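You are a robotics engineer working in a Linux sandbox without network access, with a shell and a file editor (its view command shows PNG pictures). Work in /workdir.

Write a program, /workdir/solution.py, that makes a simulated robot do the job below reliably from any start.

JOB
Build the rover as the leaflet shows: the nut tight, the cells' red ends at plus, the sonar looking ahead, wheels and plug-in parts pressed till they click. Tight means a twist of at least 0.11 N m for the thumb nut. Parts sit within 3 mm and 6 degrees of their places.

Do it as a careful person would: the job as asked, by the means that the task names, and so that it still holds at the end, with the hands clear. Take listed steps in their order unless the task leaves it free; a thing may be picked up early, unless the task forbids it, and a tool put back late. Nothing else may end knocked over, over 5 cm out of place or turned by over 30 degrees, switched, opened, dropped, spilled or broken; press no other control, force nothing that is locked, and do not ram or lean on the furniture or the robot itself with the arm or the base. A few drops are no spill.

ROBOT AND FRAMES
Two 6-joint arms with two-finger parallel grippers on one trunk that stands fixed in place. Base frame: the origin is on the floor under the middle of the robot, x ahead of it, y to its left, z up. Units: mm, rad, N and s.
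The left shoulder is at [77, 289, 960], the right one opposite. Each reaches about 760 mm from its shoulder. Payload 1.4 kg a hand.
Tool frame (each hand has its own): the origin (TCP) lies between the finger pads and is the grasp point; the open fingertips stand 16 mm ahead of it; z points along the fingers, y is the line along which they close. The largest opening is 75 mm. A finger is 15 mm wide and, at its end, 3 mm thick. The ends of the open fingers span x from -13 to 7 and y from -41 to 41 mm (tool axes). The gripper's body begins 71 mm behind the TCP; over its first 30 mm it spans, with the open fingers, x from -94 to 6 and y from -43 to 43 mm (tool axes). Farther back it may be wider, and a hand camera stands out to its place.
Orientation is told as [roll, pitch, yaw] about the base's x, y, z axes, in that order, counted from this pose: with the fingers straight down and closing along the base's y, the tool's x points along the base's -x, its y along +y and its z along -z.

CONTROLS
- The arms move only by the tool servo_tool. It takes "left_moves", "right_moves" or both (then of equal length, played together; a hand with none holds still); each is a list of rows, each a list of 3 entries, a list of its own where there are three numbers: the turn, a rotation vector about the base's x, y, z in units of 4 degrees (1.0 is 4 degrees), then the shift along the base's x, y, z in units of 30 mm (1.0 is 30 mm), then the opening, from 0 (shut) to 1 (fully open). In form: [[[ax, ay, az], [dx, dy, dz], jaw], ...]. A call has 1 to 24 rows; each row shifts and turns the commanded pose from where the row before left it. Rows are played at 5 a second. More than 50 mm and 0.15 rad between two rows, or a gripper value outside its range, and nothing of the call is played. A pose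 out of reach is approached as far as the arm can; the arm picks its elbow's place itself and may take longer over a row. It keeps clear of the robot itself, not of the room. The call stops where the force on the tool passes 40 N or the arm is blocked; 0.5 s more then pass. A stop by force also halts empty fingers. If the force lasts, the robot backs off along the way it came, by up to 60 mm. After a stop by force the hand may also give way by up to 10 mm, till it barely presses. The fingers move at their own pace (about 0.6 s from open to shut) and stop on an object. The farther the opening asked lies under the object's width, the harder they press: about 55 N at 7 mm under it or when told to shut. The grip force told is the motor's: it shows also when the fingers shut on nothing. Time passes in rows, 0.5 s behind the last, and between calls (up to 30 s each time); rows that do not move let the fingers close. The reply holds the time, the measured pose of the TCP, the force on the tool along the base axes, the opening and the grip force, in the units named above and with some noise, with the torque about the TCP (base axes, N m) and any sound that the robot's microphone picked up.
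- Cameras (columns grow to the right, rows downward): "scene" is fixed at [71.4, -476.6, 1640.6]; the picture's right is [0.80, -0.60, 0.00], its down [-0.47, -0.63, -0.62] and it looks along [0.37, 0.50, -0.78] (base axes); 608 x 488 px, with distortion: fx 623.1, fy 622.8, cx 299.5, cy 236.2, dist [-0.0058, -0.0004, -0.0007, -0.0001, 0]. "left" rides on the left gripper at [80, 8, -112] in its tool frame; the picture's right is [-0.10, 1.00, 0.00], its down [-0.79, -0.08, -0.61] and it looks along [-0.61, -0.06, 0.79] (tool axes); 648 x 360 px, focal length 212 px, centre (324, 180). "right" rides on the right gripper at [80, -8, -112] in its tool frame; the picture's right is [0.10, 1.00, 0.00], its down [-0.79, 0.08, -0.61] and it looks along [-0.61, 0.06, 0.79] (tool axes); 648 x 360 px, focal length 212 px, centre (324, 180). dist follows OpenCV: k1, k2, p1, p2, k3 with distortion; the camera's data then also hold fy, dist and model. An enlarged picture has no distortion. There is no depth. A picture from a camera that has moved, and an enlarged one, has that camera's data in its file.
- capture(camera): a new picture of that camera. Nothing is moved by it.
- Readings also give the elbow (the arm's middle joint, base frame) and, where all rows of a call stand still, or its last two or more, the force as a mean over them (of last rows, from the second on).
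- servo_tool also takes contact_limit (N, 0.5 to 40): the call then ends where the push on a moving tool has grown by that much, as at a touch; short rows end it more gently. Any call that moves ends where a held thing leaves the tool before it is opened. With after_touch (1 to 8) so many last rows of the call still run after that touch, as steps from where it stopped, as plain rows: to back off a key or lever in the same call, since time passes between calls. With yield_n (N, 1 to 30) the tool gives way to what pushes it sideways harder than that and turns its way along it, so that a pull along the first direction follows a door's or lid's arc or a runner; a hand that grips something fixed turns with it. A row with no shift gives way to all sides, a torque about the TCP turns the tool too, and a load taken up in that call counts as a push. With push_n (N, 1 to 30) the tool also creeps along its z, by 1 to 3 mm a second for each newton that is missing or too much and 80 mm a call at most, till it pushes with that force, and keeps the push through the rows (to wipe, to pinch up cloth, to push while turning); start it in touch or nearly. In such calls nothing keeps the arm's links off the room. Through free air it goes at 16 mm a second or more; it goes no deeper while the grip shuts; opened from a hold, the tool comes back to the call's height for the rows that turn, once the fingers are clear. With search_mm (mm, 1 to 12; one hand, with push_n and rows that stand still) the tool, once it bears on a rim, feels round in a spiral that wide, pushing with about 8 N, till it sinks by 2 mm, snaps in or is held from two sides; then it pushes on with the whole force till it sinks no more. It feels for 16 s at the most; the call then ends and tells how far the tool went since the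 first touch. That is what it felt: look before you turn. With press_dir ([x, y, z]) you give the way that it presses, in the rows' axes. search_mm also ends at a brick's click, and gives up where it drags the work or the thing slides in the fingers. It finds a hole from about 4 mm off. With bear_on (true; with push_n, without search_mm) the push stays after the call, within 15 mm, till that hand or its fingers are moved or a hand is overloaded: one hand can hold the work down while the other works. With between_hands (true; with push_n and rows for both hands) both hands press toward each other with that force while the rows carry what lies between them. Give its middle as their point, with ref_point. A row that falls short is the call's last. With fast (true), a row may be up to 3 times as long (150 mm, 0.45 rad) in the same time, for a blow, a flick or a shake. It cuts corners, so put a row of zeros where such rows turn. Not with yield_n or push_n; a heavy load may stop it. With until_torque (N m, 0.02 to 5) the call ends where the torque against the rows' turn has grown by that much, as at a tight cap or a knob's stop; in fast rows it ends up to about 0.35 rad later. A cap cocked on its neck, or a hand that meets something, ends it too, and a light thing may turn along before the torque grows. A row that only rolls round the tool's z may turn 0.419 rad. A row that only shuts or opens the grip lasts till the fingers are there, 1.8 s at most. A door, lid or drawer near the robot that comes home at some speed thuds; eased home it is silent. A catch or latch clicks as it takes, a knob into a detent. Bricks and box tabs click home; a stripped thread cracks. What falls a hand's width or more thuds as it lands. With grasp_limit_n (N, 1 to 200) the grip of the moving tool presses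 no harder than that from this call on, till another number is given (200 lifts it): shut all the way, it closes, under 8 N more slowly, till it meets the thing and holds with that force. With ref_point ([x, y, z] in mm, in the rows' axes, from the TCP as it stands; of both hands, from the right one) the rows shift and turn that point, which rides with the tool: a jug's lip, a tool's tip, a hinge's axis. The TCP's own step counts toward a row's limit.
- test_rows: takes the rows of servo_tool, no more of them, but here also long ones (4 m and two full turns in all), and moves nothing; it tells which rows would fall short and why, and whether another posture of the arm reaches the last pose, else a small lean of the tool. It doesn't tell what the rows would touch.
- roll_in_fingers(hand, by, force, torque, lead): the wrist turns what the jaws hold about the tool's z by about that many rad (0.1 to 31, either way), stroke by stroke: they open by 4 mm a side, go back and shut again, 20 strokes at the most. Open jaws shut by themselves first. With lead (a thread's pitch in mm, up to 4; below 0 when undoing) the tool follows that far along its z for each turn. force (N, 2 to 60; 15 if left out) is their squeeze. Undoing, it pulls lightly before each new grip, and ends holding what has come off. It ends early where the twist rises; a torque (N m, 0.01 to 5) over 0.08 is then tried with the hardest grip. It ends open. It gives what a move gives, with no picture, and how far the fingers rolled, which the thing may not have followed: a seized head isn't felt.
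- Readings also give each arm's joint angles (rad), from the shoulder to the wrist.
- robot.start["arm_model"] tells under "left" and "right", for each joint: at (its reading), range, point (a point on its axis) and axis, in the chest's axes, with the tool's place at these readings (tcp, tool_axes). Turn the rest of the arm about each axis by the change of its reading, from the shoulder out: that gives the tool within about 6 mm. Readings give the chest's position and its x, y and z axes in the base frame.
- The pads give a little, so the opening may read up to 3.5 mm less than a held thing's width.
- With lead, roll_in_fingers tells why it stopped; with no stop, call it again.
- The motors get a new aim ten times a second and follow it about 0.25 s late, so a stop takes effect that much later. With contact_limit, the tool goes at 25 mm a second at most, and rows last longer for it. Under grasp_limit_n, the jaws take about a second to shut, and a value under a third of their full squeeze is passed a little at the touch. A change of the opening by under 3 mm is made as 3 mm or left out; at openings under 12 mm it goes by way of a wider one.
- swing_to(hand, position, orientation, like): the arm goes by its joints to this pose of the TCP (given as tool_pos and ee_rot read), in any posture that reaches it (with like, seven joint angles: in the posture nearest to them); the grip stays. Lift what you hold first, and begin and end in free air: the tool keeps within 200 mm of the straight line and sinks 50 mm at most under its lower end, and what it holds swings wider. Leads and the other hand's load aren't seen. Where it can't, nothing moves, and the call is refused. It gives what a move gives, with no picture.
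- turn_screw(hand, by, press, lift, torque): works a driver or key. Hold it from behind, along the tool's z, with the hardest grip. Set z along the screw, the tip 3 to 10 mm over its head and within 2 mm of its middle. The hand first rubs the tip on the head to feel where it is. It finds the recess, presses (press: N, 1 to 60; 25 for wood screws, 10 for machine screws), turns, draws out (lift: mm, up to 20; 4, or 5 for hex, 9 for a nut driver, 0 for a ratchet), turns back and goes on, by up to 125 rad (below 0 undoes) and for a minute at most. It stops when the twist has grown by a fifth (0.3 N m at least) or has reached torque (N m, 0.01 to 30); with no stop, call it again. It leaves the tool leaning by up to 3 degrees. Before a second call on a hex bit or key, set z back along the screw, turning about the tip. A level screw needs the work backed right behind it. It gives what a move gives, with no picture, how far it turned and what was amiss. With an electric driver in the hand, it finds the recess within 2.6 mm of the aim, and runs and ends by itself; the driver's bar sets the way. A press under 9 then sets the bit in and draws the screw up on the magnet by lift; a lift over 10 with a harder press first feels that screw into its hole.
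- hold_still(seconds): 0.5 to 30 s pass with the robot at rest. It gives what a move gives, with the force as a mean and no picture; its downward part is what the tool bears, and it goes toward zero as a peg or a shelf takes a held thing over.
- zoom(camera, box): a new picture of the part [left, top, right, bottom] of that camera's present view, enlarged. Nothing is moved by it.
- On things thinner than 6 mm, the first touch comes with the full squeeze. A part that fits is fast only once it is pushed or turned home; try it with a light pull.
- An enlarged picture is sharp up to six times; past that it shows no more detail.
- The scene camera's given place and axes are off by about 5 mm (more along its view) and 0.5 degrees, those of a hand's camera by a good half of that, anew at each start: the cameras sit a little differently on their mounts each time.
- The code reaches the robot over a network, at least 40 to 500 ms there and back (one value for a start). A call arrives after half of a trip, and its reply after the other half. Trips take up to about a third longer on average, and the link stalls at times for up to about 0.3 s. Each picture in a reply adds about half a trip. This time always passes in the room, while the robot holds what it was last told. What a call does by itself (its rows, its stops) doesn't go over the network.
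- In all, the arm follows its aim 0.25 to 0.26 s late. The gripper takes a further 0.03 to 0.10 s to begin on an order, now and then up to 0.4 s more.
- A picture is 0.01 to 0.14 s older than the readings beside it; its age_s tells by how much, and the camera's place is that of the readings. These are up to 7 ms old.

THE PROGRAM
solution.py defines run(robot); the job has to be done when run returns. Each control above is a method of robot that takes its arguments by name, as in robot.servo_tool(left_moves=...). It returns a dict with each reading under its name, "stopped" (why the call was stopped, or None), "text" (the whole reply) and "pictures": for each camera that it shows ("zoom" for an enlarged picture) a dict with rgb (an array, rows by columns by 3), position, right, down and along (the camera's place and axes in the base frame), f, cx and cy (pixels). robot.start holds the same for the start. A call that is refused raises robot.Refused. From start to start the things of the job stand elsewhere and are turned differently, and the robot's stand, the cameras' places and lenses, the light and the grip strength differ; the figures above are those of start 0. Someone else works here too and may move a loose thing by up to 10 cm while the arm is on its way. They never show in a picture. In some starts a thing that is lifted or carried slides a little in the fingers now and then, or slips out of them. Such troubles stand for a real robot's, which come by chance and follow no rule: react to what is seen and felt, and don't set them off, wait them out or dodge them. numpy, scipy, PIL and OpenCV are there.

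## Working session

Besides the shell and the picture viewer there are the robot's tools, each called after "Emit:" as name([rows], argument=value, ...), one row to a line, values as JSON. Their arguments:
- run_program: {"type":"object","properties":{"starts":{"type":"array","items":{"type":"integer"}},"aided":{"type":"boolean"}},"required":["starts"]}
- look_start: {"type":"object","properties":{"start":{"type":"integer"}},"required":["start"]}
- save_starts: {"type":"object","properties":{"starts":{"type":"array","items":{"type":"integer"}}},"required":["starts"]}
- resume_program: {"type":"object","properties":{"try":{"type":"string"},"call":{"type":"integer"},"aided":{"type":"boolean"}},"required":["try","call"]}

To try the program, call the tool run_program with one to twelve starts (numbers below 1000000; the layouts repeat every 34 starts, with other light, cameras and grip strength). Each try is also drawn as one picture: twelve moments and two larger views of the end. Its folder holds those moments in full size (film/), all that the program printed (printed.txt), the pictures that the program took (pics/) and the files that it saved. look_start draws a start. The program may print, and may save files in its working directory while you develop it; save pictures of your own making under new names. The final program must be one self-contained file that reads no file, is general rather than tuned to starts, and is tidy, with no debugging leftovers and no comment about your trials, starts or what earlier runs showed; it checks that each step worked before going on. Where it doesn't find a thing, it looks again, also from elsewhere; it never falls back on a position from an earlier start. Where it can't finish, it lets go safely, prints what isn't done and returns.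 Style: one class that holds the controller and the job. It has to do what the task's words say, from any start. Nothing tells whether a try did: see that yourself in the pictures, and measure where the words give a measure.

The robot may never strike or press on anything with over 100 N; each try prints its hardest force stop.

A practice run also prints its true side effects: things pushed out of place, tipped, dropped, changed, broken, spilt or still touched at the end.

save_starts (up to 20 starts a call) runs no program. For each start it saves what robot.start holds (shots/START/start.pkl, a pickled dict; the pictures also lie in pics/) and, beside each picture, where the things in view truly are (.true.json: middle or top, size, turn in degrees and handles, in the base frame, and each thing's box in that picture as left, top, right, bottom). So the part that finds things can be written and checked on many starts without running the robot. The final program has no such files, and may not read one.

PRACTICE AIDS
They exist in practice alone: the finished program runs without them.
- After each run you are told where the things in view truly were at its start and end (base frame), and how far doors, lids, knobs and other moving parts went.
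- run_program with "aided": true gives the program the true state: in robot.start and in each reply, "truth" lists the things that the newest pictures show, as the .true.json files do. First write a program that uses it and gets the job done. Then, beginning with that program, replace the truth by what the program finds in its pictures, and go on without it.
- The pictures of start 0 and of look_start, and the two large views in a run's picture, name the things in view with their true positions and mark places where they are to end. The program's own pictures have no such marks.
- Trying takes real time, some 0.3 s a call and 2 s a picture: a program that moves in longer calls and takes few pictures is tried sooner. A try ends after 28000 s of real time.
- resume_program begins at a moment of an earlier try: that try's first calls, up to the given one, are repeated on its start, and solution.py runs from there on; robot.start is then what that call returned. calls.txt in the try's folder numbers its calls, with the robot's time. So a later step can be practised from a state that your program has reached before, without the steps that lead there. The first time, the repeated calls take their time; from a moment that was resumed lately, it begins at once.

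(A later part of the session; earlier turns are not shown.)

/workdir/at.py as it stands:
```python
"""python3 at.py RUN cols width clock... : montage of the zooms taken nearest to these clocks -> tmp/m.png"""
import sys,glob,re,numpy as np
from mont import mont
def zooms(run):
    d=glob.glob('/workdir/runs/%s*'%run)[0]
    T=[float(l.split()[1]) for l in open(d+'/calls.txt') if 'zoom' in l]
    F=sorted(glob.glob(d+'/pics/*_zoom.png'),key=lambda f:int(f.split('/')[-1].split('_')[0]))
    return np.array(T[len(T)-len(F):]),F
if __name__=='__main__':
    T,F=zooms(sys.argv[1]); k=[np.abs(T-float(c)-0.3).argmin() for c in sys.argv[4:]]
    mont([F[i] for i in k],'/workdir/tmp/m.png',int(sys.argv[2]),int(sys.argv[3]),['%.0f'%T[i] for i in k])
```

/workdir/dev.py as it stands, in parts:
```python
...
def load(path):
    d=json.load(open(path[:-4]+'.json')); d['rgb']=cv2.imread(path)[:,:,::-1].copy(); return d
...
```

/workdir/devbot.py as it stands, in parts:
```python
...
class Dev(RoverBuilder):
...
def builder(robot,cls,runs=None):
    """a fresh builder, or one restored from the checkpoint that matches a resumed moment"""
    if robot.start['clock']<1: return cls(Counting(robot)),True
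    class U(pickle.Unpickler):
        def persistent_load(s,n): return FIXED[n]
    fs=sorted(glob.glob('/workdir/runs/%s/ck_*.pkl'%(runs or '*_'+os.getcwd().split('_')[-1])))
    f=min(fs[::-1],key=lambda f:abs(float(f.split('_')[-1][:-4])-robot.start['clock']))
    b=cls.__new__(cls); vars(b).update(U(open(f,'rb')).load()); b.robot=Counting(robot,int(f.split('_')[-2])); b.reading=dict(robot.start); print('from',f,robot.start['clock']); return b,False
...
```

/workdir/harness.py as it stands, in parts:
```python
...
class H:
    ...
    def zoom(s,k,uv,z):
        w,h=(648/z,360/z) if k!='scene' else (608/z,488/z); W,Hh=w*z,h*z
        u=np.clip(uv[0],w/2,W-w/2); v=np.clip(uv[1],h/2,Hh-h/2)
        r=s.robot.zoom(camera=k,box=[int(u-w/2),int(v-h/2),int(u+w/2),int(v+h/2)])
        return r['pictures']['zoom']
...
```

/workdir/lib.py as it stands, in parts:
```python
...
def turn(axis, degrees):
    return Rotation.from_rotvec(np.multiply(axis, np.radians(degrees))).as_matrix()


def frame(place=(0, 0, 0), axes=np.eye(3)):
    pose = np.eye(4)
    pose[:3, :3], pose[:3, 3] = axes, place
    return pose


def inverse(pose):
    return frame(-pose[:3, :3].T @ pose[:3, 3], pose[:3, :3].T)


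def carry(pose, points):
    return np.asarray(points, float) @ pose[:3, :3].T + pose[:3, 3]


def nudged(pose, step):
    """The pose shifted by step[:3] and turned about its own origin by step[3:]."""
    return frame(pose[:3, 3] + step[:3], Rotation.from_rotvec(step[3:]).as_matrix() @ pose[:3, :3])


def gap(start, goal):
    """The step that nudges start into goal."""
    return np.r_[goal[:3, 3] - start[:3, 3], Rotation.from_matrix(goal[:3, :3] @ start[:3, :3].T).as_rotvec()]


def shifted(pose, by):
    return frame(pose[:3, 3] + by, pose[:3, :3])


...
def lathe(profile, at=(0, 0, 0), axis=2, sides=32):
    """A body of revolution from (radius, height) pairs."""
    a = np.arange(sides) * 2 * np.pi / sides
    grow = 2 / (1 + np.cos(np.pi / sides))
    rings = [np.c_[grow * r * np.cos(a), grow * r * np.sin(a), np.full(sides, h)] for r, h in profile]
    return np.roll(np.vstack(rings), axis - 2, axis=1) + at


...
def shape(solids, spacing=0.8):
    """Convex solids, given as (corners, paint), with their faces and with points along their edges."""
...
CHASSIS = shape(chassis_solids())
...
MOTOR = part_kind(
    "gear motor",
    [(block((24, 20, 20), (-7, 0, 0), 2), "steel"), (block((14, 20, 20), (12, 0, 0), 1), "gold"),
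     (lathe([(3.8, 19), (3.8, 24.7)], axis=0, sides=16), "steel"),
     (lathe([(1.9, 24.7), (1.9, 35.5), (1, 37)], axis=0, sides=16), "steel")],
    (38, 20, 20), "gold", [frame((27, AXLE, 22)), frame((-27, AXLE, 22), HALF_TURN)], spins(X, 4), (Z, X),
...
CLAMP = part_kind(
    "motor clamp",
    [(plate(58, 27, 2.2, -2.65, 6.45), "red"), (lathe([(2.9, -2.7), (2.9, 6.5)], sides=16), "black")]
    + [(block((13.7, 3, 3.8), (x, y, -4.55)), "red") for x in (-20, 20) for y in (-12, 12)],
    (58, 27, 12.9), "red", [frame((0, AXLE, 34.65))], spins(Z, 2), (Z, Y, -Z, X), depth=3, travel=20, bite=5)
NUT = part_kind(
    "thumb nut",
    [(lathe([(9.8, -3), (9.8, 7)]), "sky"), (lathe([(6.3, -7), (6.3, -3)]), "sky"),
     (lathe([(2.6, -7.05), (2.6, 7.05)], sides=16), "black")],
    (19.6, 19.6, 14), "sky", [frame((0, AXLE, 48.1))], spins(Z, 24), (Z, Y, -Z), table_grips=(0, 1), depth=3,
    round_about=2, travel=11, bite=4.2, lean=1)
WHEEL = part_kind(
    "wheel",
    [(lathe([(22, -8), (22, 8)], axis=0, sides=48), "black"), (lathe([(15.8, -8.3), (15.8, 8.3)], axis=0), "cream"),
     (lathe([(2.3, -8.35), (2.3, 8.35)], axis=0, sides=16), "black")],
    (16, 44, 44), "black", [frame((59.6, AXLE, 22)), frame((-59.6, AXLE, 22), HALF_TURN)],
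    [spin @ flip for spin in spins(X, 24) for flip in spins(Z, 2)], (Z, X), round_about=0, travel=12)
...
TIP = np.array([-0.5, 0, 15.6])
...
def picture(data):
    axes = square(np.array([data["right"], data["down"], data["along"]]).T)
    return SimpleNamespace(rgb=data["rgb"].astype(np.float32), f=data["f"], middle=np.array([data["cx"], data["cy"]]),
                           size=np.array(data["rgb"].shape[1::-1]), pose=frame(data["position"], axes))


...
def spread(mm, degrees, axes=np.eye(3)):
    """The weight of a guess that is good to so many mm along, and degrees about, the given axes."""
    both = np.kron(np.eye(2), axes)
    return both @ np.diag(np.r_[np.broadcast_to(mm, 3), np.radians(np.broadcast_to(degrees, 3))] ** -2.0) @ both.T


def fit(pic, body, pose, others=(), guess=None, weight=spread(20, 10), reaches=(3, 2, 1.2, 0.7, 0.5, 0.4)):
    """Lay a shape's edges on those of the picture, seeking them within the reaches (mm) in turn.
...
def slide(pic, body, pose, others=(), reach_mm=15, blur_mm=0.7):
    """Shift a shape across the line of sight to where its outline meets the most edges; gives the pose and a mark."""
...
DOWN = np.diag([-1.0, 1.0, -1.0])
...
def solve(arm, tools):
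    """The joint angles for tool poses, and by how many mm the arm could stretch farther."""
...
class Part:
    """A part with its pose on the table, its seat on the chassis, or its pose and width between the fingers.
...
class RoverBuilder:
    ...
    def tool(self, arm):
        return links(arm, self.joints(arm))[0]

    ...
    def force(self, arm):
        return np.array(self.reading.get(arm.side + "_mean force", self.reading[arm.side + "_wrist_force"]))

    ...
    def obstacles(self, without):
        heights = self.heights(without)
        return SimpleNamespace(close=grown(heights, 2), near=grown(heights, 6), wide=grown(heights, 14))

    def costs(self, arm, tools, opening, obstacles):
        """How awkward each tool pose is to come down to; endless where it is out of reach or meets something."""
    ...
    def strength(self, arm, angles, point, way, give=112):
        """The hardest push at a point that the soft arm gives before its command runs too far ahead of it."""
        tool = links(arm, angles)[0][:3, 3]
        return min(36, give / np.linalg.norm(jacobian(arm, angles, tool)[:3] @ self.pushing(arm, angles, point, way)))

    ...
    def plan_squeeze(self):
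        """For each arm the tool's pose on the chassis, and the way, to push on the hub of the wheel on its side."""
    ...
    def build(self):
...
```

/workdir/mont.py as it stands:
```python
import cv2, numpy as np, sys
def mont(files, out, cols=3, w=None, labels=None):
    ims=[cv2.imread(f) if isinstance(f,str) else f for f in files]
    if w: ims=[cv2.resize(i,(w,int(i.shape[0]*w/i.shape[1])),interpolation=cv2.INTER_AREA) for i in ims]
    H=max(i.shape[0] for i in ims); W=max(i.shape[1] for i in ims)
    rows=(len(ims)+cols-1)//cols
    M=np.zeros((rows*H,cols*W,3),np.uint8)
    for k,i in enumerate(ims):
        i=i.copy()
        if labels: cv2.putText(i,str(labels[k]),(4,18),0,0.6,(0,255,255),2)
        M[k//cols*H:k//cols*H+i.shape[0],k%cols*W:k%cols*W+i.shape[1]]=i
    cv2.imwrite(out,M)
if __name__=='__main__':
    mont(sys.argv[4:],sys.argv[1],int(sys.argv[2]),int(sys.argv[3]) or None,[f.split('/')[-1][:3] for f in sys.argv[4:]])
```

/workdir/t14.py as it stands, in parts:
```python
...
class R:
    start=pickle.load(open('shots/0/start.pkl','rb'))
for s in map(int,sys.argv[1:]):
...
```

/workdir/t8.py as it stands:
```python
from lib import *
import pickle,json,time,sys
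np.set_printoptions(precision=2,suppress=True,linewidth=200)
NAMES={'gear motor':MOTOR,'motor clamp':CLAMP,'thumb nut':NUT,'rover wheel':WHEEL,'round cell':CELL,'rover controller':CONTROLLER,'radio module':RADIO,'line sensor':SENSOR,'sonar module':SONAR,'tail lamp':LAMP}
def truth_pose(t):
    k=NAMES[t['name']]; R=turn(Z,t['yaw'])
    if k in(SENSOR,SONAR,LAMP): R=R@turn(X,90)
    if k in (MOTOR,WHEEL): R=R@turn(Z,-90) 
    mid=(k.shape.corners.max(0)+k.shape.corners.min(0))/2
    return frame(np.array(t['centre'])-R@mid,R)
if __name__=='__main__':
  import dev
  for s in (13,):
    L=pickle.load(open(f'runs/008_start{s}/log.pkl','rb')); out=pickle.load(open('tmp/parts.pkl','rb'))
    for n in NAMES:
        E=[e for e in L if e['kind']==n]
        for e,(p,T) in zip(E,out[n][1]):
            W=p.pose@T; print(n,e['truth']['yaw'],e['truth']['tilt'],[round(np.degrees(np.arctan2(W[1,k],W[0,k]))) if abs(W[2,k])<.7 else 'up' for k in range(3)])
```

```bash
cd /workdir && grep -v " load \| trim " runs/046_start0/log.txt | awk '/ miss /{m=$0;n++;next} {if(m!=""){print m" (x"n")";m="";n=0} print}' | cut -c1-110 | head -150
```

```text
CK 320 529 find the thumb nut
 532.5 clue thumb nut 0.85 [463.  93. 762.] [-0.    0.01 -1.  ]
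CK 326 532 mount the thumb nut
 532.5 plan thumb nut left [381. 211.] [36. 36.] 19.6
 544.9 part thumb nut 0.81 230 [-0.1 -0.4 -0.3  0.9 -2.1  0.6] sw -0.03
 549.3 part thumb nut 0.75 232 [-0.2 -1.2 -0.3 -0.3  1.1  0.3] sw -0.01
 552.1 grip 19.6 18.7 [ 0.5  0.   1.6  0.   0.9 -0. ]
 573.0 part thumb nut 0.92 238 [ 1.  -1.4 -0.1 -0.2 -0.5  1.5] sw -0.00
 573.0 plan thumb nut right [ 361. -201.] [51. 39.] 19.6
 588.7 part thumb nut 0.84 242 [ 1.5  3.5  0.4 -0.1  0.  -1.7] sw 0.08
 599.3 part thumb nut 0.81 171 [-1.6  1.6  0.9 -0.   0.1 -0.4] sw 0.14
 604.2 grip 19.6 18.4 [ 0.3  0.   0.7  0.  -0.4  0. ]
 628.4 part thumb nut 0.77 173 [-2.8 -3.6 -0.2 -0.1 -0.1  0.4] sw -0.05
 628.4 plan thumb nut left [381. 211.] [51. 39.] 19.6
 642.2 part thumb nut 0.00 173 [-0.1 -0.   0.   0.   0.   0.1] sw 0.00
 642.2 recover
CK 384 653 find the thumb nut
 658.1 clue thumb nut 0.46 [ 320. -258.  748.] [0. 0. 1.]
 658.1 clue thumb nut 0.86 [ 320. -258.  751.] [-0.  1. -0.]
CK 389 658 mount the thumb nut
 658.1 plan thumb nut left [381. 211.] [51. 39.] 19.6
 665.7 part thumb nut 0.67 168 [-2.5 -3.   0.6 -0.1 -0.   0.2] sw 0.03
 674.4 part thumb nut 0.64 140 [-0.4 -0.3  0.8  0.1 -0.   0.5] sw 0.05
 677.4 grip 19.6 18.7 [ 0.8  0.   1.  -0.   0.2 -0. ]
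 702.2 part thumb nut 0.81 140 [ 0.8  2.5 -0.8  0.  -0.  -0. ] sw -0.13
 702.2 plan thumb nut left SEAT [0. 0.] 19.6
 708.4 part thumb nut 0.76 179 [ 0.2 -2.8 -1.1  0.   0.  -0.3] sw -0.08
 712.8 part thumb nut 0.66 179 [ 0.2 -0.4 -0.8  0.2  0.3  0.4] sw -0.07
 715.9 grip 19.6 18.7 [-1.   0.   1.  -0.   0.5 -0. ]
 742.7 miss [-0.2  1.2 -8.6 -0.5 -0.4 -0.2] (x7)
 742.7 force [ 2.6 -1.2  5.9] [419.72  83.94]
 749.6 inspect thumb nut 0.93 172 [ 0.2 -0.3  4.9  0.8  0.  -0. ]
CK 440 750 tighten the thumb nut
 776.4 inspect thumb nut 0.94 178 [-0.3  0.   4.   0.5  0.7  0.3]
 776.4 height 4.0 [424.92  88.2 ]
 797.0 twist False 15 0.04 19.1 
 808.7 inspect thumb nut 0.88 178 [-1.1  0.2  2.2 -0.3 -0.2  0.2]
 808.7 height 2.2 [425.37  87.02]
 825.1 twist False 15 0.03 19.1 
 836.8 inspect thumb nut 0.90 178 [-1.3  0.3  1.8 -0.2 -0.1  0.2]
 836.8 height 1.8 [424.95  86.05]
 849.1 twist False 15 0.07 19.1 
 860.7 inspect thumb nut 0.88 178 [-1.2  0.3  1.5  0.1 -0.2  0.3]
 860.7 height 1.5 [425.54  86.94]
 879.1 twist False 15 0.04 19.1 
 890.7 inspect thumb nut 0.90 179 [-1.2  0.2  1.3 -0.2 -0.  -0.1]
 890.7 height 1.3 [427.2   87.19]
 907.1 twist False 15 0.05 19.1 
 918.8 inspect thumb nut 0.91 178 [-1.2  0.3  1.  -0.1 -0.1  0.1]
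 918.8 height 1.0 [426.47  87.9 ]
 933.3 twist False 15 0.06 19.4 
 944.9 inspect thumb nut 0.91 178 [-1.2  0.3  0.6 -0.  -0.1 -0. ]
 944.9 height 0.6 [427.15  87.95]
 961.2 twist False 15 0.05 19.1 
 972.9 inspect thumb nut 0.91 178 [-1.1  0.2  0.4 -0.1 -0.1 -0.3]
 972.9 height 0.4 [427.65  88.36]
 991.5 twist False 15 0.05 19.1 
1003.2 inspect thumb nut 0.88 178 [-0.8  0.1  0.4 -0.3  0.2  0.3]
1003.2 height 0.4 [428.37  88.39]
1017.8 twist False 15 0.03 19.1 
1029.6 inspect thumb nut 0.90 178 [-0.9  0.1 -0.  -0.2 -0.4  0. ]
1029.6 height -0.0 [428.63  88.92]
1064.0 twist True 15 0.08 18.4 
1075.8 inspect thumb nut 0.86 178 [-0.8  0.1 -0.2 -0.3 -0.5  0.1]
1075.8 height -0.2 [429.4   88.48]
1108.1 twist True 15 0.06 18.4 
1119.8 inspect thumb nut 0.88 178 [-0.8  0.1 -0.4 -0.2 -0.  -0.2]
1119.8 height -0.4 [429.65  89.53]
1151.7 twist True 15 0.08 18.7 
1163.5 inspect thumb nut 0.86 179 [-0.7  0.  -0.6 -0.6 -0.4 -0.1]
1163.5 height -0.6 [430.67  90.1 ]
1195.6 twist True 15 0.06 18.4 
1207.3 inspect thumb nut 0.86 178 [-1.   0.1 -1.4 -0.   0.1 -0.1]
1207.3 height -1.4 [431.4   90.58]
1237.4 twist True 15 0.06 18.4 
1249.1 inspect thumb nut 0.88 177 [-0.8  0.1 -1.4 -0.4 -0.1 -0.2]
1249.1 height -1.4 [431.19  90.15]
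1268.6 twist True 10 0.32 18.7 
1277.4 inspect thumb nut 0.89 178 [-1.   0.  -1.9 -0.8 -0.3 -0.2]
CK 675 1285 mount the wheel
1284.8 plan wheel left SEAT [6. 6.] 44.0
1301.2 part wheel 0.75 506 [ 5.6 -7.4 -0.4  0.3 -0.  -0.4] sw 0.00
1327.1 part wheel 0.77 505 [-5.   1.7 -0.9  0.5 -0.1  0. ] sw 0.01
1334.1 grip 44.0 41.8 [-0.1  0.   1.1 -0.   0.5 -0. ]
1360.0 miss [ 2.1 -1.1 -1.   0.3 -0.2  0.4] (x7)
1360.0 force [-2.76  1.35  0.57] [431.02  88.97]
1377.7 miss [ 2.1  0.7  1.8 -0.2  0.8  0. ] (x5)
1377.7 force [-3.23  1.8   0.02] [430.69  88.33]
1387.0 miss [ 2.  -0.4  0.5 -0.6  0.6  0.3] (x2)
1387.0 force [-3.31  1.7   0.49] [430.89  88.29]
1407.2 miss [ 2.1  1.2  0.  -0.5 -1.   0.1] (x6)
1407.2 force [-3.08  1.66  0.33] [430.62  88.14]
1438.5 miss [ 2.4  0.3 -1.2 -0.7  0.9  0.5] (x10)
1438.5 force [-2.73  1.56  0.5 ] [430.7   89.01]
1447.9 inspect wheel 0.91 474 [-5.1 -0.5 -1.  -0.2 -0.9  0.6]
CK 775 1448 mount the wheel
1447.9 plan wheel left [381. 215.] [18. 18.] 16.0
1454.6 part wheel 0.89 197 [-1.6 -5.2  0.5 -0.2  0.  -0.5] sw 0.17
1461.5 part wheel 0.73 215 [-1.9  1.2 -1.  -0.1  0.  -0.6] sw 0.03
1466.3 grip 16.0 15.8 [ 0.2  0.   0.9  0.  -0.4  0. ]
1486.5 part wheel 0.90 250 [-2.7  1.5 -0.4  0.2 -0.1 -0.3] sw -0.02
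1486.5 plan wheel left SEAT [6. 6.] 44.0
1493.1 part wheel 0.94 513 [-1.2  2.4 -1.5  0.1 -0.1 -0. ] sw -0.06
1495.8 part wheel 0.96 508 [-0.3 -0.1 -1.7 -0.2  0.1 -0.1] sw -0.03
1498.6 grip 44.0 42.1 [0.3 0.  1.  0.  0.  0. ]
1526.2 miss [ 1.2 -1.  -2.8  0.6 -0.9 -0.3] (x7)
1526.2 force [ 3.66 -3.88 -0.23] [432.96  89.09]
1546.4 miss [-0.9 -0.8 -2.8  0.1 -0.2 -0.8] (x6)
1546.4 force [ 3.98 -3.44 -0.38] [432.63  90.66]
1596.9 miss [-2.9 -0.8 -2.6  2.1 -2.2 -0.1] (x17)
1596.9 force [ 3.81 -3.44 -0.35] [434.66  74.37]
1603.2 recover
1627.4 part wheel 0.94 538 [-1.7 -0.2 -1.5  0.  -0.  -0.1] sw -0.08
CK 891 1632 mount the wheel
1632.3 plan wheel left SEAT [6. 6.] 44.0
1637.3 part wheel 0.94 498 [-1.3  0.9 -1.4  0.1  0.1  0.1] sw -0.07
1642.1 part wheel 0.96 515 [ 0.  -0.4 -1.8  0.1  0.2 -0.1] sw -0.01
1644.9 grip 44.0 41.8 [-1.1  0.   0.6  0.   0.2 -0. ]
1710.0 miss [ 1.3 -1.  -2.8 -0.2 -0.8 -0.4] (x21)
1710.0 force [ 4.01 -3.81 -0.41] [427.41  87.28]
1727.2 miss [-5.6 -1.  -2.7 -0.3  0.6 -0.1] (x5)
1727.2 force [ 3.88 -3.17 -0.77] [426.64  87.64]
1739.3 miss [ 1.6 -1.5 -2.7 -0.2 -1.3 -0.5] (x3)
1739.3 force [ 2.57 -3.06 -0.42] [425.89  87.84]
1803.3 miss [-4.3 -0.7 -2.8 -0.2 -0.1  0.1] (x21)
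1803.3 force [ 3.93 -3.1  -0.9 ] [426.89  88.55]
1807.9 recover
1830.2 part wheel 0.93 490 [-0.3  1.  -1.3 -0.  -0.1  0.3] sw -0.04
CK 1028 1835 mount the wheel
1834.7 plan wheel left SEAT [6. 6.] 44.0
1839.8 part wheel 0.91 497 [-1.9  0.6 -1.6  0.   0.1 -0.1] sw -0.08
1842.5 part wheel 0.94 508 [-0.  -0.4 -1.9 -0.   0.2 -0.3] sw -0.01
1845.3 grip 44.0 42.1 [ 0.1  0.   0.8 -0.  -0.3  0. ]
1901.5 miss [-4.3 -0.7 -3.  -0.2  0.2  0.3] (x18)
1901.5 force [ 3.64 -3.25 -0.58] [426.04  90.14]
1932.0 miss [-4.4 -0.6 -2.9 -1.1 -0.1 -0. ] (x10)
1932.0 force [ 3.95 -3.32 -0.6 ] [423.63  87.32]
2035.0 miss [-1.9 -0.5 -2.9 -0.2  0.2 -1.1] (x35)
2035.0 force [ 2.63 -3.1  -0.21] [419.37  71.32]
2062.3 miss [-1.2  0.4 -1.5 -0.3  0.9 -0.1] (x9)
2065.0 recover
2087.4 part wheel 0.94 488 [ 1.7  2.7 -1.3 -0.1 -0.2  0.1] sw -0.04
CK 1207 2093 mount the wheel
2093.0 plan wheel left SEAT [6. 6.] 44.0
2098.7 part wheel 0.93 509 [-2.9 -0.5 -1.3  0.1  0.1 -0.1] sw -0.04
2103.8 part wheel 0.96 508 [ 0.4  0.4 -1.6  0.2  0.3  0. ] sw -0.01
2106.8 grip 44.0 41.8 [-0.5  0.   1.5 -0.  -0.3  0. ]
2123.2 miss [-1.9 -0.5 -2.8 -0.4 -0.4 -0.4] (x4)
2123.2 force [ 3.5  -3.84 -0.44] [419.12  71.94]
2137.9 miss [ 2.2 -2.2 -3.  -0.2 -0.5 -0.5] (x4)
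```

View /workdir/runs/046_start0/film.png

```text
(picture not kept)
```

```bash
cd /workdir && awk '$1>2137 && $1<2320' runs/046_start0/log.txt | grep -v " load \| trim \| miss " | cut -c1-110 | head -40; echo; awk '$1>1655 && $1<1711' runs/046_start0/log.txt | grep -v " load " | cut -c1-110 | head -50;  awk '$1>1500 && $1<1530' runs/046_start0/log.txt | grep " load "
```

```text
2137.9 force [ 3.14 -3.63 -0.15] [418.61  73.89]
2152.7 force [ 3.45 -3.92 -0.81] [419.63  76.58]
2178.4 force [ 3.53 -3.15 -0.52] [419.34  76.17]
2193.2 force [ 3.12 -3.22 -0.67] [418.86  75.47]
2202.2 inspect wheel 0.84 357 [ 2.  -0.6 -1.   0.   0.2 -0.6]
2232.7 bear 16  [3, 3]
2234.4 bear 19  [3, 3]
2236.0 bear 22  [3, 4]
2237.7 bear 25  [5, 6]
2239.3 bear 28  [4, 4]
2241.0 bear 31  [3, 3]
2242.6 heard thud, thud
2242.6 bear 34 thud, thud [5, 4]
2244.2 bear 37  [6, 7]
2245.9 bear 40  [8, 8]
2247.7 bear 43  [10, 10]
2271.1 recover

1655.3 miss [ 0.6  1.2  4.8  0.5 -0.2  0.1]
1658.1 trim 1 [ 0 10  0  0  0  6] [ 0 14  0 -4  0  2]
1658.1 miss [-0.4  0.  -2.  -0.1  0.2  0.1]
1660.8 trim 1 [ 0 -4  0  0 -4 -4] [ 3 -3  9 -3 -3  0]
1660.8 miss [-0.9 -0.4 -2.8 -0.2  0.1  0.1]
1663.5 trim 1 [ 0 -6  0  0 -4  0] [ 0  0 -2  2 -3  0]
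1663.5 miss [-0.7 -0.6 -2.3 -0.2 -0.1  0.1]
1666.2 trim 1 [ 0 -5  0  0  0  0] [ 0 -4 -8  3  0  0]
1666.2 miss [ 0.4  1.8  1.9  0.2 -0.5  0.1]
1668.9 trim 1 [0 4 0 5 0 0] [ 0  2 10  7 -2  0]
1668.9 miss [-2.  -2.4 -1.3 -0.7  0.1  0.1]
1671.7 trim 1 [ 0  0  0 -9  5  0] [  0   1  -2 -10   2   0]
1671.7 miss [-1.1 -1.1 -2.9 -0.4 -0.1  0.1]
1674.3 trim 1 [ 0 -6  0  0  0  0] [ 2  1 -1  5  0  0]
1674.3 miss [-1.5 -1.7 -2.1 -0.5 -0.2  0.1]
1676.9 trim 1 [ 0 -4  0 -4  0  0] [ -2   0   1 -14   0   0]
1676.9 miss [ 0.1  1.4 -2.4  0.2 -0.4  0.1]
1679.5 trim 1 [ 0 -5  0 10  0  0] [ 2 -5 -1 17  0  0]
1681.0 miss [-0.5  0.4  2.2 -0.  -0.1  0.1]
1683.7 trim 1 [0 4 0 0 0 5] [ 0  6 -2  5  2  5]
1683.7 miss [-1.9 -1.2 -0.6 -0.4  0.5 -0.2]
1686.4 trim 1 [ 0  0  0 -7  0 -4] [ 0  0  2 -7  0  0]
1686.4 miss [-0.8  0.2 -0.9 -0.1  0.3 -0.2]
1689.0 trim 1 [ 0  0  0  0  0 -4] [  0   0 -12  12   0  -7]
1689.0 miss [-0.7 -0.2  2.2 -0.2  0.2  0.1]
1691.7 trim 1 [ 0  4  0 -5 -3  0] [ -2   5   5 -14  -2   0]
1691.7 miss [ 0.3  0.7 -1.5 -0.   0.1  0.1]
1694.4 trim 1 [0 0 0 5 5 0] [0 2 0 0 2 0]
1694.4 miss [ 0.3  0.3 -2.9 -0.1  0.2  0. ]
1697.1 trim 1 [ 0 -6  0  6  0  0] [ 2  0 -2  5  0  0]
1697.1 miss [-0.4 -0.8 -2.8 -0.3  0.3  0.1]
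1699.8 trim 1 [ 0 -6  0  0  0  0] [ 0 -3  5  6  2  2]
1699.8 miss [-1.2 -2.5 -1.9 -0.7  0.5 -0. ]
1702.5 trim 1 [ 0 -4  0 -8  0  0] [  0  -4  11 -18   0   0]
1702.5 miss [-0.  -0.3 -2.7 -0.1  0.3 -0. ]
1705.3 trim 1 [ 0 -5  0  0 -2 -5] [-2  0 -9 11  0 -2]
1706.8 miss [ 0.1 -0.4 -0.  -0.1  0.   0.2]
1710.0 miss [ 1.3 -1.  -2.8 -0.2 -0.8 -0.4]
1710.0 force [ 4.01 -3.81 -0.41] [427.41  87.28]
1501.0 load wheel 0.92 478 [-0.4 -0.4  0.5  0.  -0.2  0.2] sw 0.03
1510.0 load wheel 0.91 462 [-0.2 -0.   0.3  0.   0.1  0. ] sw 0.08
1512.4 load wheel 0.91 462 [-0.1 -0.   0.3  0.   0.2  0. ] sw 0.07
1515.1 load wheel 0.93 409 [-0.3 -0.   0.4  0.   0.6  0. ] sw 0.11
1517.8 load wheel 0.91 461 [-0.2 -0.1  0.2  0.   0.4 -0. ] sw 0.09
1520.5 load wheel 0.93 410 [-0.2 -0.   0.3  0.   0.6 -0. ] sw 0.10
1523.2 load wheel 0.91 451 [-0.2 -0.   0.3  0.   0.6  0. ] sw 0.09
1526.2 load wheel 0.93 387 [-0.4 -0.   0.3  0.   0.5  0. ] sw 0.12
```

```bash
cd /workdir
grep CK runs/046_start0/log.txt | tail -8; grep -n " 220[0-9]\.\| 22[1-3][0-9]\." runs/046_start0/calls.txt | head -5; python3 at.py 046 2 640 1360 1526.2 2202 2222; python3 - <<'EOF'
import json,glob
for f in glob.glob('/workdir/shots/0/pics/*scene.true.json'):
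    d=json.load(open(f)); d=d if isinstance(d,list) else d.get('things',d)
    print([t for t in d if 'wheel' in t['name']][:3])
EOF
```

```text
CK 389 658 mount the thumb nut
CK 440 750 tighten the thumb nut
CK 675 1285 mount the wheel
CK 775 1448 mount the wheel
CK 891 1632 mount the wheel
CK 1028 1835 mount the wheel
CK 1207 2093 mount the wheel
CK 1278 2202 press the wheels home
1276:1276 2200.2 s servo_tool
1277:1277 2202.2 s servo_tool
1278:1278 2202.6 s zoom
1279:1279 2204.3 s swing_to
1280:1280 2209.7 s servo_tool
[{'name': 'rover wheel', 'centre': [604.0, 314.0, 768.0], 'size': [44.0, 44.0, 16.0], 'yaw': 172.0, 'tilt': 90, 'foot_top_z': [743.0, 792.0], 'box': [264, 130, 286, 152]}, {'name': 'rover wheel', 'centre': [592.0, 235.0, 768.0], 'size': [44.0, 44.0, 16.0], 'yaw': 172.0, 'tilt': 90, 'foot_top_z': [743.0, 792.0], 'box': [282, 155, 305, 176]}, {'name': 'wheel rest', 'centre': [563.0, 279.0, 747.0], 'size': [150.0, 130.0, 14.0], 'yaw': -98.0, 'tilt': 0, 'foot_top_z': [740.0, 754.0], 'box': [249, 141, 315, 205]}]
```

View /workdir/tmp/m.png

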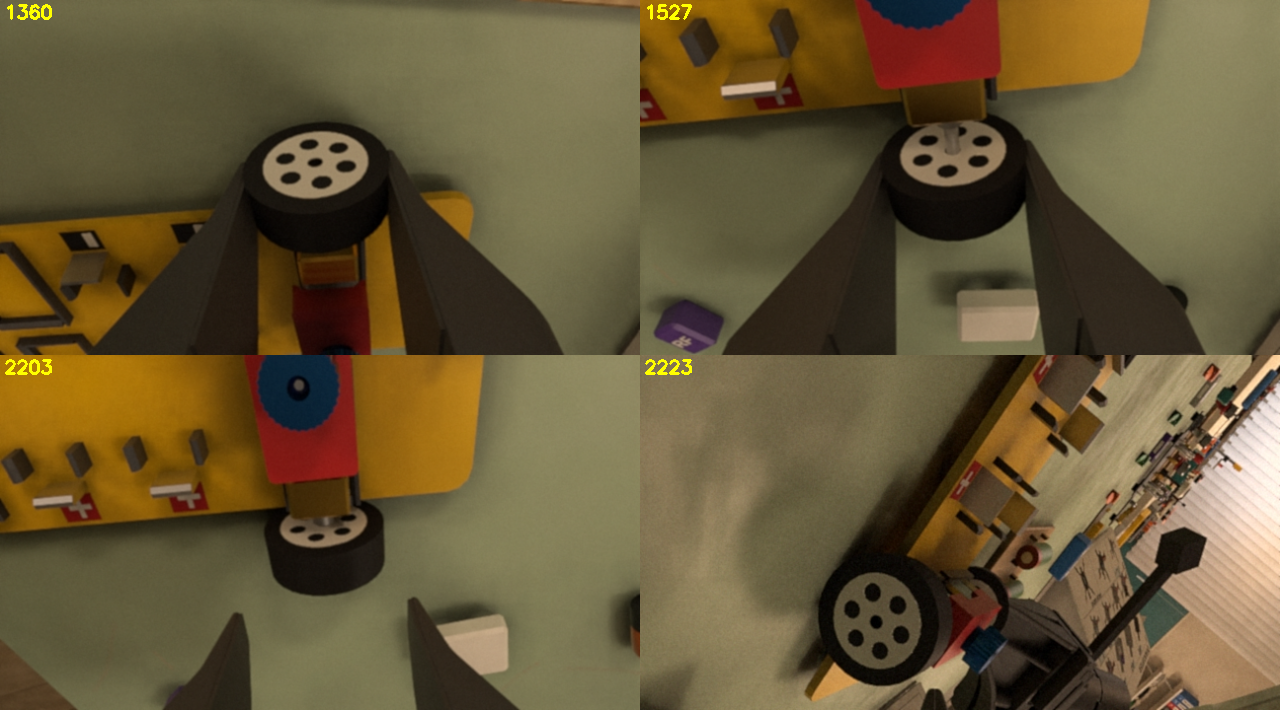

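```bash
cd /workdir && cat calib.py | head -50; cat dev.py | head -40; cat > solution.py <<'EOF'
import sys; sys.path.insert(0,'/workdir')
from devbot import *
class D(Dev):
    def bear(self,pushes,start,end):
        r=super().bear(pushes,start,end)
        self.show(end)
        if end>17: raise KeyError
        return r
    def show(self,t):
        print(t,[carry(inverse(self.chassis)@self.tool(a),TIP).round(1) for a in self.arms],[self.force(a) for a in self.arms])
        p=self.robot.zoom(camera='scene',box=[200,190,380,335])['pictures']['zoom']['rgb']; cv2.imwrite('s%s.png'%t,p[...,::-1])
    def together(self,paths):
        self.show('a'); super().together(paths); self.show('b')
@guarded
def run(robot):
    b,fresh=builder(robot,D,'046*'); b.heard=''
    print([(inverse(b.chassis)@b.chassis@t)[:3].round(2) for a,t,w in b.plan_squeeze()])
    b.build()
EOF
```

```text
from lib import *
import dev,pickle,glob
np.set_printoptions(precision=2,suppress=True,linewidth=200)
def ids(solids,spacing=0.8):
    out=[];base=0
    for corners,paint in solids:
        hull=ConvexHull(corners); faces=hull.equations
        for i,others in enumerate(hull.neighbors):
            for k,j in enumerate(others):
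                if i<j and faces[i,:3]@faces[j,:3]<0.9999:
                    ia,ib=np.delete(hull.simplices[i],k); n=max(1,round(np.linalg.norm(corners[ib]-corners[ia])/spacing))
                    out+=[(base+ia,base+ib,(t+.5)/n) for t in range(n)]
        base+=len(corners)
    return np.array(out)
def calibrate(fn,P,views,free=None,iters=3,reaches=(1.5,1,0.6),others=None,weight=spread(20,10)):
    """views: list of [pic,pose] or [pic,pose,others]"""
    free=free or list(P)
    for it in range(iters):
        S=fn(P); B=shape(S); I=ids(S); V0=np.vstack([c for c,_ in S]); D=[]
        for k in free:
            d=(np.vstack([c for c,_ in fn(dict(P,**{k:P[k]+1e-3}))])-V0)/1e-3
            D.append(d[I[:,0].astype(int)]*(1-I[:,2:])+d[I[:,1].astype(int)]*I[:,2:])
        D=np.array(D); A=np.eye(len(free))*0.5; b=np.zeros(len(free)); sc=[]
        for v in views:
            r=fit(v[0],B,v[1],v[2] if len(v)>2 else (),reaches=reaches,weight=weight); sc.append(r.score)
            if r.score<0.2: continue
            v[1]=r.pose; J=slopes(v[0],r.edges,r.pose)
            K=np.einsum('kij,ij->ik',D[:,r.edges.index],J[:,:3]@r.pose[:3,:3])
            s=v[0].f/np.median(carry(r.pose,r.edges.points)[:,2])
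            w=r.sure/(1+(r.misses/max(1,(0.6 if it<iters-1 else 0.25)*s))**2)**2/10
            N=(J.T*w)@J+weight; K2=K-J@np.linalg.solve(N,(J.T*w)@K)
            A+=(K2.T*w)@K2; b+=(K2.T*w)@r.misses
        d=np.linalg.solve(A,b)
        for k,x in zip(free,d): P[k]=P[k]+x
    print('scores',np.percentile(sc,[0,10,50,100]),', '.join(f'{k}={P[k]:.2f}' for k in free))
    return P
import cv2, json, numpy as np
from scipy.spatial.transform import Rotation as Rot
def load(path):
    d=json.load(open(path[:-4]+'.json')); d['rgb']=cv2.imread(path)[:,:,::-1].copy(); return d
def camT(p):
    T=np.eye(4); R=np.array([p['right'],p['down'],p['along']]).T
    u,s,vt=np.linalg.svd(R); T[:3,:3]=u@vt; T[:3,3]=p['position']; return T
def pose(x,y,z,yaw):
    T=np.eye(4); T[:3,:3]=Rot.from_euler('z',yaw,degrees=True).as_matrix(); T[:3,3]=x,y,z; return T
def proj(p,P,T=None):
    T=camT(p) if T is None else T
    d=(np.asarray(P,float)-T[:3,3])@T[:3,:3]
    return np.stack([p['cx']+p['f']*d[...,0]/d[...,2],p['cy']+p['f']*d[...,1]/d[...,2]],-1)
def rect(p,T,xr,yr,s,axes=(0,1),c=0,Tc=None):
    """picture on the plane (axes) of frame T at coordinate c of the third axis"""
    xs=np.arange(xr[0],xr[1],1/s); ys=np.arange(yr[1],yr[0],-1/s)
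    X,Y=np.meshgrid(xs,ys); P=np.full(X.shape+(3,),float(c)); P[...,axes[0]]=X; P[...,axes[1]]=Y
    uv=proj(p,P@T[:3,:3].T+T[:3,3],Tc).astype(np.float32)-0.5
    return cv2.remap(p['rgb'],uv[...,0],uv[...,1],cv2.INTER_CUBIC)[:,:,::-1].copy()
def grid(im,xr,yr,s,step=10):
    o=im.copy()
    for x in np.arange(np.ceil(xr[0]/step)*step,xr[1],step):
        u=int(round((x-xr[0])*s)); cv2.line(o,(u,0),(u,im.shape[0]),(255,255,0),1); cv2.putText(im,'%d'%x,(u+2,12),0,0.4,(0,0,255),1); cv2.putText(o,'%d'%x,(u+2,12),0,0.4,(0,0,255),1)
    for y in np.arange(np.ceil(yr[0]/step)*step,yr[1],step):
        v=int(round((yr[1]-y)*s)); cv2.line(o,(0,v),(im.shape[1],v),(255,255,0),1); cv2.putText(im,'%d'%y,(2,v-2),0,0.4,(0,0,255),1); cv2.putText(o,'%d'%y,(2,v-2),0,0.4,(0,0,255),1)
    return cv2.addWeighted(im,0.6,o,0.4,0)
def draw(pic,items,up=2,crop=None):
    import lib
    im=cv2.resize(np.clip(pic.rgb,0,255).astype(np.uint8)[:,:,::-1],None,fx=up,fy=up,interpolation=cv2.INTER_CUBIC)
    for k,(b,T) in enumerate(items):
        e=lib.edges_seen(pic,b,T,items[:k]+items[k+1:],most=3000)
        if not len(e.points): continue
        for (u,v),c in zip(lib.pixels(pic,lib.carry(T,e.points))*up,e.crease):
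            cv2.circle(im,(int((u-.5)*16),int((v-.5)*16)),12,(255,255,0) if c else (255,0,255),-1,cv2.LINE_AA,4)
    return im
```

Emit:
resume_program(try="046_start0", call=1278)

```text
start 0: the program ran to its end; ended at 2237 s after 18 calls; force stops 0; side effects: liner wheel left is still touched; liner wheel right is still touched; picture: runs/047_start0/film.png
truly, at the start (base frame, mm): rover chassis middle [507.0, 52.0, 766.0], turned -86.0 degrees; gear motor middle [324.0, 139.0, 750.0], turned -94.0 degrees; gear motor middle [442.0, -109.0, 750.0], turned -83.0 degrees; motor clamp middle [496.0, 405.0, 746.0], turned 164.0 degrees; rover wheel middle [604.0, 314.0, 768.0], turned 172.0 degrees; round cell middle [556.0, 280.0, 755.0], turned -98.0 degrees; line sensor middle [515.0, -271.0, 747.0], turned 39.0 degrees; rover wheel middle [592.0, 235.0, 768.0], turned 172.0 degrees; round cell middle [517.0, 286.0, 755.0], turned -98.0 degrees; line sensor middle [657.0, -219.0, 747.0], turned -36.0 degrees; thumb nut middle [552.0, 157.0, 747.0], turned 19.0 degrees; rover controller middle [457.0, -218.0, 748.0], turned -76.0 degrees; radio module middle [442.0, -38.0, 748.0], turned 40.0 degrees; sonar module middle [510.0, -75.0, 750.0], turned 175.0 degrees; tail lamp middle [593.0, -98.0, 748.0], turned -86.0 degrees; wheel rest middle [563.0, 279.0, 747.0], turned -98.0 degrees
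truly, at the end (base frame, mm): rover chassis middle [394.0, 78.0, 803.0], turned -87.0 degrees; gear motor middle [461.0, 103.0, 832.0], turned -107.0 degrees; gear motor middle [464.0, 47.0, 789.0], turned 73.0 degrees; motor clamp middle [460.0, 68.0, 821.0], turned 94.0 degrees; rover wheel middle [465.0, 27.0, 775.0], turned 75.0 degrees; round cell middle [551.0, 281.0, 755.0], turned -100.0 degrees; line sensor middle [515.0, -271.0, 747.0], turned 39.0 degrees; rover wheel middle [471.0, 89.0, 795.0], turned -130.0 degrees; round cell middle [514.0, 288.0, 755.0], turned -100.0 degrees; line sensor middle [657.0, -219.0, 747.0], turned -36.0 degrees; thumb nut middle [458.0, 60.0, 831.0], turned 165.0 degrees; rover controller middle [457.0, -218.0, 748.0], turned -76.0 degrees; sonar module middle [510.0, -75.0, 750.0], turned 175.0 degrees; tail lamp middle [593.0, -98.0, 748.0], turned -86.0 degrees; wheel rest middle [560.0, 279.0, 747.0], turned -100.0 degrees; leaflet middle [750.0, 40.0, 873.0], turned -90.0 degrees
from /workdir/runs/046_start0/ck_1278_2202.2.pkl 2202.6
[array([[  0.08,  -0.58,   0.81, -80.63],
       [ -1.  ,  -0.06,   0.06,  68.  ],
       [  0.01,  -0.81,  -0.58,  31.05]]), array([[ 0.28, -0.32, -0.91, 82.28],
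       [-0.85, -0.52, -0.08, 70.33],
       [-0.45,  0.79, -0.42, 28.26]])]
a [array([-86. ,  70.4,  21.5]), array([87. , 69.4, 20.8])] [array([ 1. ,  0.3, -0.8]), array([-1.4, -0.9,  0.9])]
b [array([-74.3,  69.7,  15.9]), array([74.3, 72.7, 19.1])] [array([ 4.47,  3.55, -1.53]), array([-3.2 , -4.49,  1.41])]
16 [array([-22.5,  60.7,  31.3]), array([49.5, 62.6, 27.1])] [array([ 0.29,  4.73, -0.33]), array([-2.  , -5.33, -0.98])]
19 [array([-17.9,  56.7,  33.2]), array([44.8, 63.3, 31. ])] [array([-0.76,  1.99,  0.05]), array([-1.63, -2.94, -1.11])]
 "/workdir/lib.py", line 1750, in bear_till_snap
    return next((end for start, end in zip(forces, forces[1:]) if self.bear(pushes, start, end)), 0) "/workdir/lib.py", line 1750, in <genexpr>
    return next((end for start, end in zip(forces, forces[1:]) if self.bear(pushes, start, end)), 0)
                                                                  ~~~~~~~~~^^^^^^^^^^^^^^^^^^^^ "solution.py", line 7, in bear
    if end>17: raise KeyError
               ^^^^^^^^^^^^^^
KeyError
```

```bash
cd /workdir && p=runs/047_start0; python3 mont.py tmp/m.png 3 430 $p/sa.png $p/sb.png $p/s16.png
```

```text
(no output)
```

View /workdir/tmp/m.png

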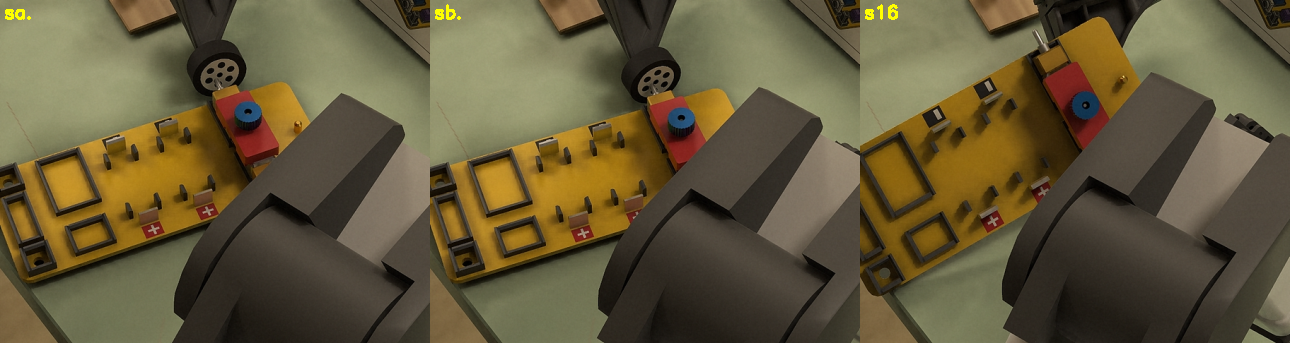

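```bash
cd /workdir
cat > t22.py <<'EOF'
from devbot import *
class R: start=pickle.load(open('shots/0/start.pkl','rb'))
b=Dev(R); b.learnt[62]=740; b.ground[:]=0
def wheel_holds():
    out=[]
    for al,t,sg in itertools.product(range(-40,41,10),range(30,76,5),(1,-1)):
        ax=turn(X,al)@turn(Y,t)@turn(Z,90+90*sg)@DOWN
        out.append(((al,t,sg),frame(ax[:,2]*3,ax)@frame(-TIP)))
    return out
H=wheel_holds(); P=np.array([h for _,h in H])
for x,y,hd in [(350,90,-90),(380,90,-90),(420,86,-90),(380,150,-90),(380,0,-90),(420,0,-90),(380,90,90),(380,90,-75),(380,90,-105)]:
    b.chassis=frame((x,y,740),turn(Z,hd)); b.parts=[Part(k,None,None,s) for k in (MOTOR,CLAMP,NUT) for s in k.seats]; ob=b.obstacles(None); o=[]
    for arm,side in zip(b.arms,np.sign(b.chassis[1,0])*np.array([1,-1])):
        seat=b.chassis@shifted(WHEEL.seats[side<0],4*side*X); way=-seat[:3,0]
        tools=seat@P; c=b.costs(arm,tools,52,ob); ok=np.flatnonzero(np.isfinite(c))
        S=np.array([b.strength(arm,solve(arm,tools[k])[0],seat[:3,3],way-0.1*Z,120) for k in ok])
        o.append((len(ok),[(H[ok[k]][0],round(S[k]),round(c[ok[k]],1)) for k in np.argsort(-S)[:2]]))
    print(x,y,hd,str(o).replace('np.float64',''))
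EOF
sed -i 's/WHEEL.seats\[side<0\]/WHEEL.seats[int(side<0)]/' t22.py; python3 t22.py
```

```text
350 90 -90 [(54, [((-20, 35, -1), 36, (0.5)), ((0, 40, -1), 36, (0.2))]), (37, [((-30, 50, 1), 30, (0.2)), ((-10, 55, 1), 29, (0.7))])]
380 90 -90 [(52, [((0, 40, -1), 36, (0.2)), ((0, 45, -1), 36, (0.7))]), (35, [((-30, 50, 1), 29, (0.3)), ((-10, 55, 1), 28, (0.7))])]
420 86 -90 [(48, [((0, 45, -1), 36, (0.7)), ((10, 40, -1), 35, (0.6))]), (30, [((-10, 55, 1), 27, (0.7)), ((-20, 50, 1), 26, (0.2))])]
380 150 -90 [(48, [((0, 40, -1), 36, (0.1)), ((0, 45, -1), 36, (0.7))]), (32, [((-30, 50, 1), 29, (1.1)), ((-20, 50, 1), 26, (0.1))])]
380 0 -90 [(53, [((0, 45, -1), 36, (1.5)), ((10, 40, -1), 36, (1.4))]), (53, [((0, 45, -1), 36, (1.5)), ((-10, 40, -1), 36, (1.4))])]
420 0 -90 [(47, [((0, 45, -1), 35, (1.4)), ((10, 40, -1), 33, (1.3))]), (47, [((0, 45, -1), 35, (1.4)), ((-10, 40, -1), 33, (1.3))])]
380 90 90 [(54, [((-30, 30, -1), 36, (1.9)), ((-30, 50, 1), 36, (2.0))]), (38, [((-30, 50, 1), 32, (0.2)), ((-30, 45, 1), 29, (0.1))])]
380 90 -75 [(54, [((0, 35, -1), 36, (1.1)), ((0, 40, -1), 36, (1.0))]), (39, [((0, 45, -1), 30, (1.2)), ((-10, 40, -1), 29, (1.1))])]
380 90 -105 [(41, [((0, 45, -1), 36, (0.6)), ((10, 40, -1), 34, (0.6))]), (38, [((-30, 50, 1), 30, (0.7)), ((-30, 45, 1), 27, (0.6))])]
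```

```bash
cd /workdir && cat > t23.py <<'EOF'
from devbot import *
import dev,at
T,F=at.zooms('046')
def view(clock,ch):
    pic=picture(dev.load(F[np.abs(T-clock-.3).argmin()])); best=None
    loc,_=max([slide(pic,CHASSIS,inverse(pic.pose)@nudged(ch,np.r_[0,0,0,0,0,np.radians(a)]),(),30) for a in range(-9,10,3)],key=lambda t:t[1])
    oth=lambda L:[(k.shape,L@s) for k in (MOTOR,CLAMP,NUT) for s in k.seats]
    for _ in range(3): r=fit(pic,CHASSIS,loc,oth(loc),reaches=(5,3,3,2,1.2,.7,.5,.4)); loc=r.pose
    return pic,loc,oth(loc)+[(CHASSIS,loc)],r.score
def wheel(r,w,h,t=.3): return shape([(lathe([(r, -w), (r, w)], axis=0, sides=48), "black"), (lathe([(h, -w-t), (h, w+t)], axis=0), "cream"),(lathe([(2.3, -w-t-.05), (2.3, w+t+.05)], axis=0, sides=16), "black")],.6)
for clock,ch,seat,x in [(1447.9,(431,89),1,-5),(2202.2,(419,76),0,2),(1727.2,(427,88),0,6),(1901.5,(426,90),0,7),(1438.5,(431,89),1,-9)]:
    pic,L,oth,sc=view(clock,frame((*ch,740),turn(Z,-90))); print(clock,'chassis %.2f'%sc)
    for dims in [(22,8,15.8),(22,8,15.4),(21.6,8,15.4),(22,8,15.4,.1),(22,8,15.4,.5)]:
        B=wheel(*dims); p=L@shifted(WHEEL.seats[seat],x*X); p,_=slide(pic,B,p,oth,8)
        for _ in range(2): r=fit(pic,B,p,oth,weight=spread(20,3)); p=r.pose
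        g=gap(WHEEL.seats[seat],inverse(L)@p); print('  ',dims,'%.2f'%r.score,g[:3],'%.2f'%r.swell)
EOF
OMP_NUM_THREADS=1 python3 t23.py
```

```text
1447.9 chassis 0.70
   (22, 8, 15.8) 0.93 [-3.38 -0.67 -3.83] 0.11
   (22, 8, 15.4) 0.79 [-3.68 -0.64 -3.32] 0.02
   (21.6, 8, 15.4) 0.88 [-4.99 -0.48 -1.09] 0.07
   (22, 8, 15.4, 0.1) 0.76 [-3.54 -0.66 -3.52] 0.05
   (22, 8, 15.4, 0.5) 0.83 [-3.61 -0.65 -3.46] 0.05
2202.2 chassis 0.90
   (22, 8, 15.8) 0.89 [ 4.05 -0.82 -4.62] 0.20
   (22, 8, 15.4) 0.75 [ 3.71 -0.78 -4.07] 0.11
   (21.6, 8, 15.4) 0.83 [ 2.26 -0.59 -1.54] 0.13
   (22, 8, 15.4, 0.1) 0.74 [ 3.83 -0.77 -4.21] 0.12
   (22, 8, 15.4, 0.5) 0.76 [ 3.64 -0.77 -3.96] 0.10
1727.2 chassis 0.86
   (22, 8, 15.8) 0.87 [ 6.51 -1.02 -2.83] 0.14
   (22, 8, 15.4) 0.70 [ 7.01 -1.07 -3.4 ] 0.20
   (21.6, 8, 15.4) 0.82 [ 5.32 -0.92 -1.47] 0.20
   (22, 8, 15.4, 0.1) 0.70 [ 6.85 -1.06 -3.18] 0.17
   (22, 8, 15.4, 0.5) 0.69 [ 6.86 -1.07 -3.25] 0.16
1901.5 chassis 0.86
   (22, 8, 15.8) 0.85 [ 7.76 -0.75 -3.08] 0.17
   (22, 8, 15.4) 0.68 [ 8.08 -0.78 -3.42] 0.18
   (21.6, 8, 15.4) 0.79 [ 6.64 -0.68 -1.74] 0.21
   (22, 8, 15.4, 0.1) 0.68 [ 8.02 -0.78 -3.34] 0.17
   (22, 8, 15.4, 0.5) 0.65 [ 7.55 -0.74 -2.79] 0.08
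1438.5 chassis 0.53
   (22, 8, 15.8) 0.88 [-9.53  0.27 -1.22] 0.08
   (22, 8, 15.4) 0.68 [-9.88  0.26 -0.8 ] -0.02
   (21.6, 8, 15.4) 0.80 [-10.94   0.34   0.52] 0.05
   (22, 8, 15.4, 0.1) 0.67 [-9.49  0.23 -1.23] 0.04
   (22, 8, 15.4, 0.5) 0.71 [-9.86  0.26 -0.85] 0.00
```

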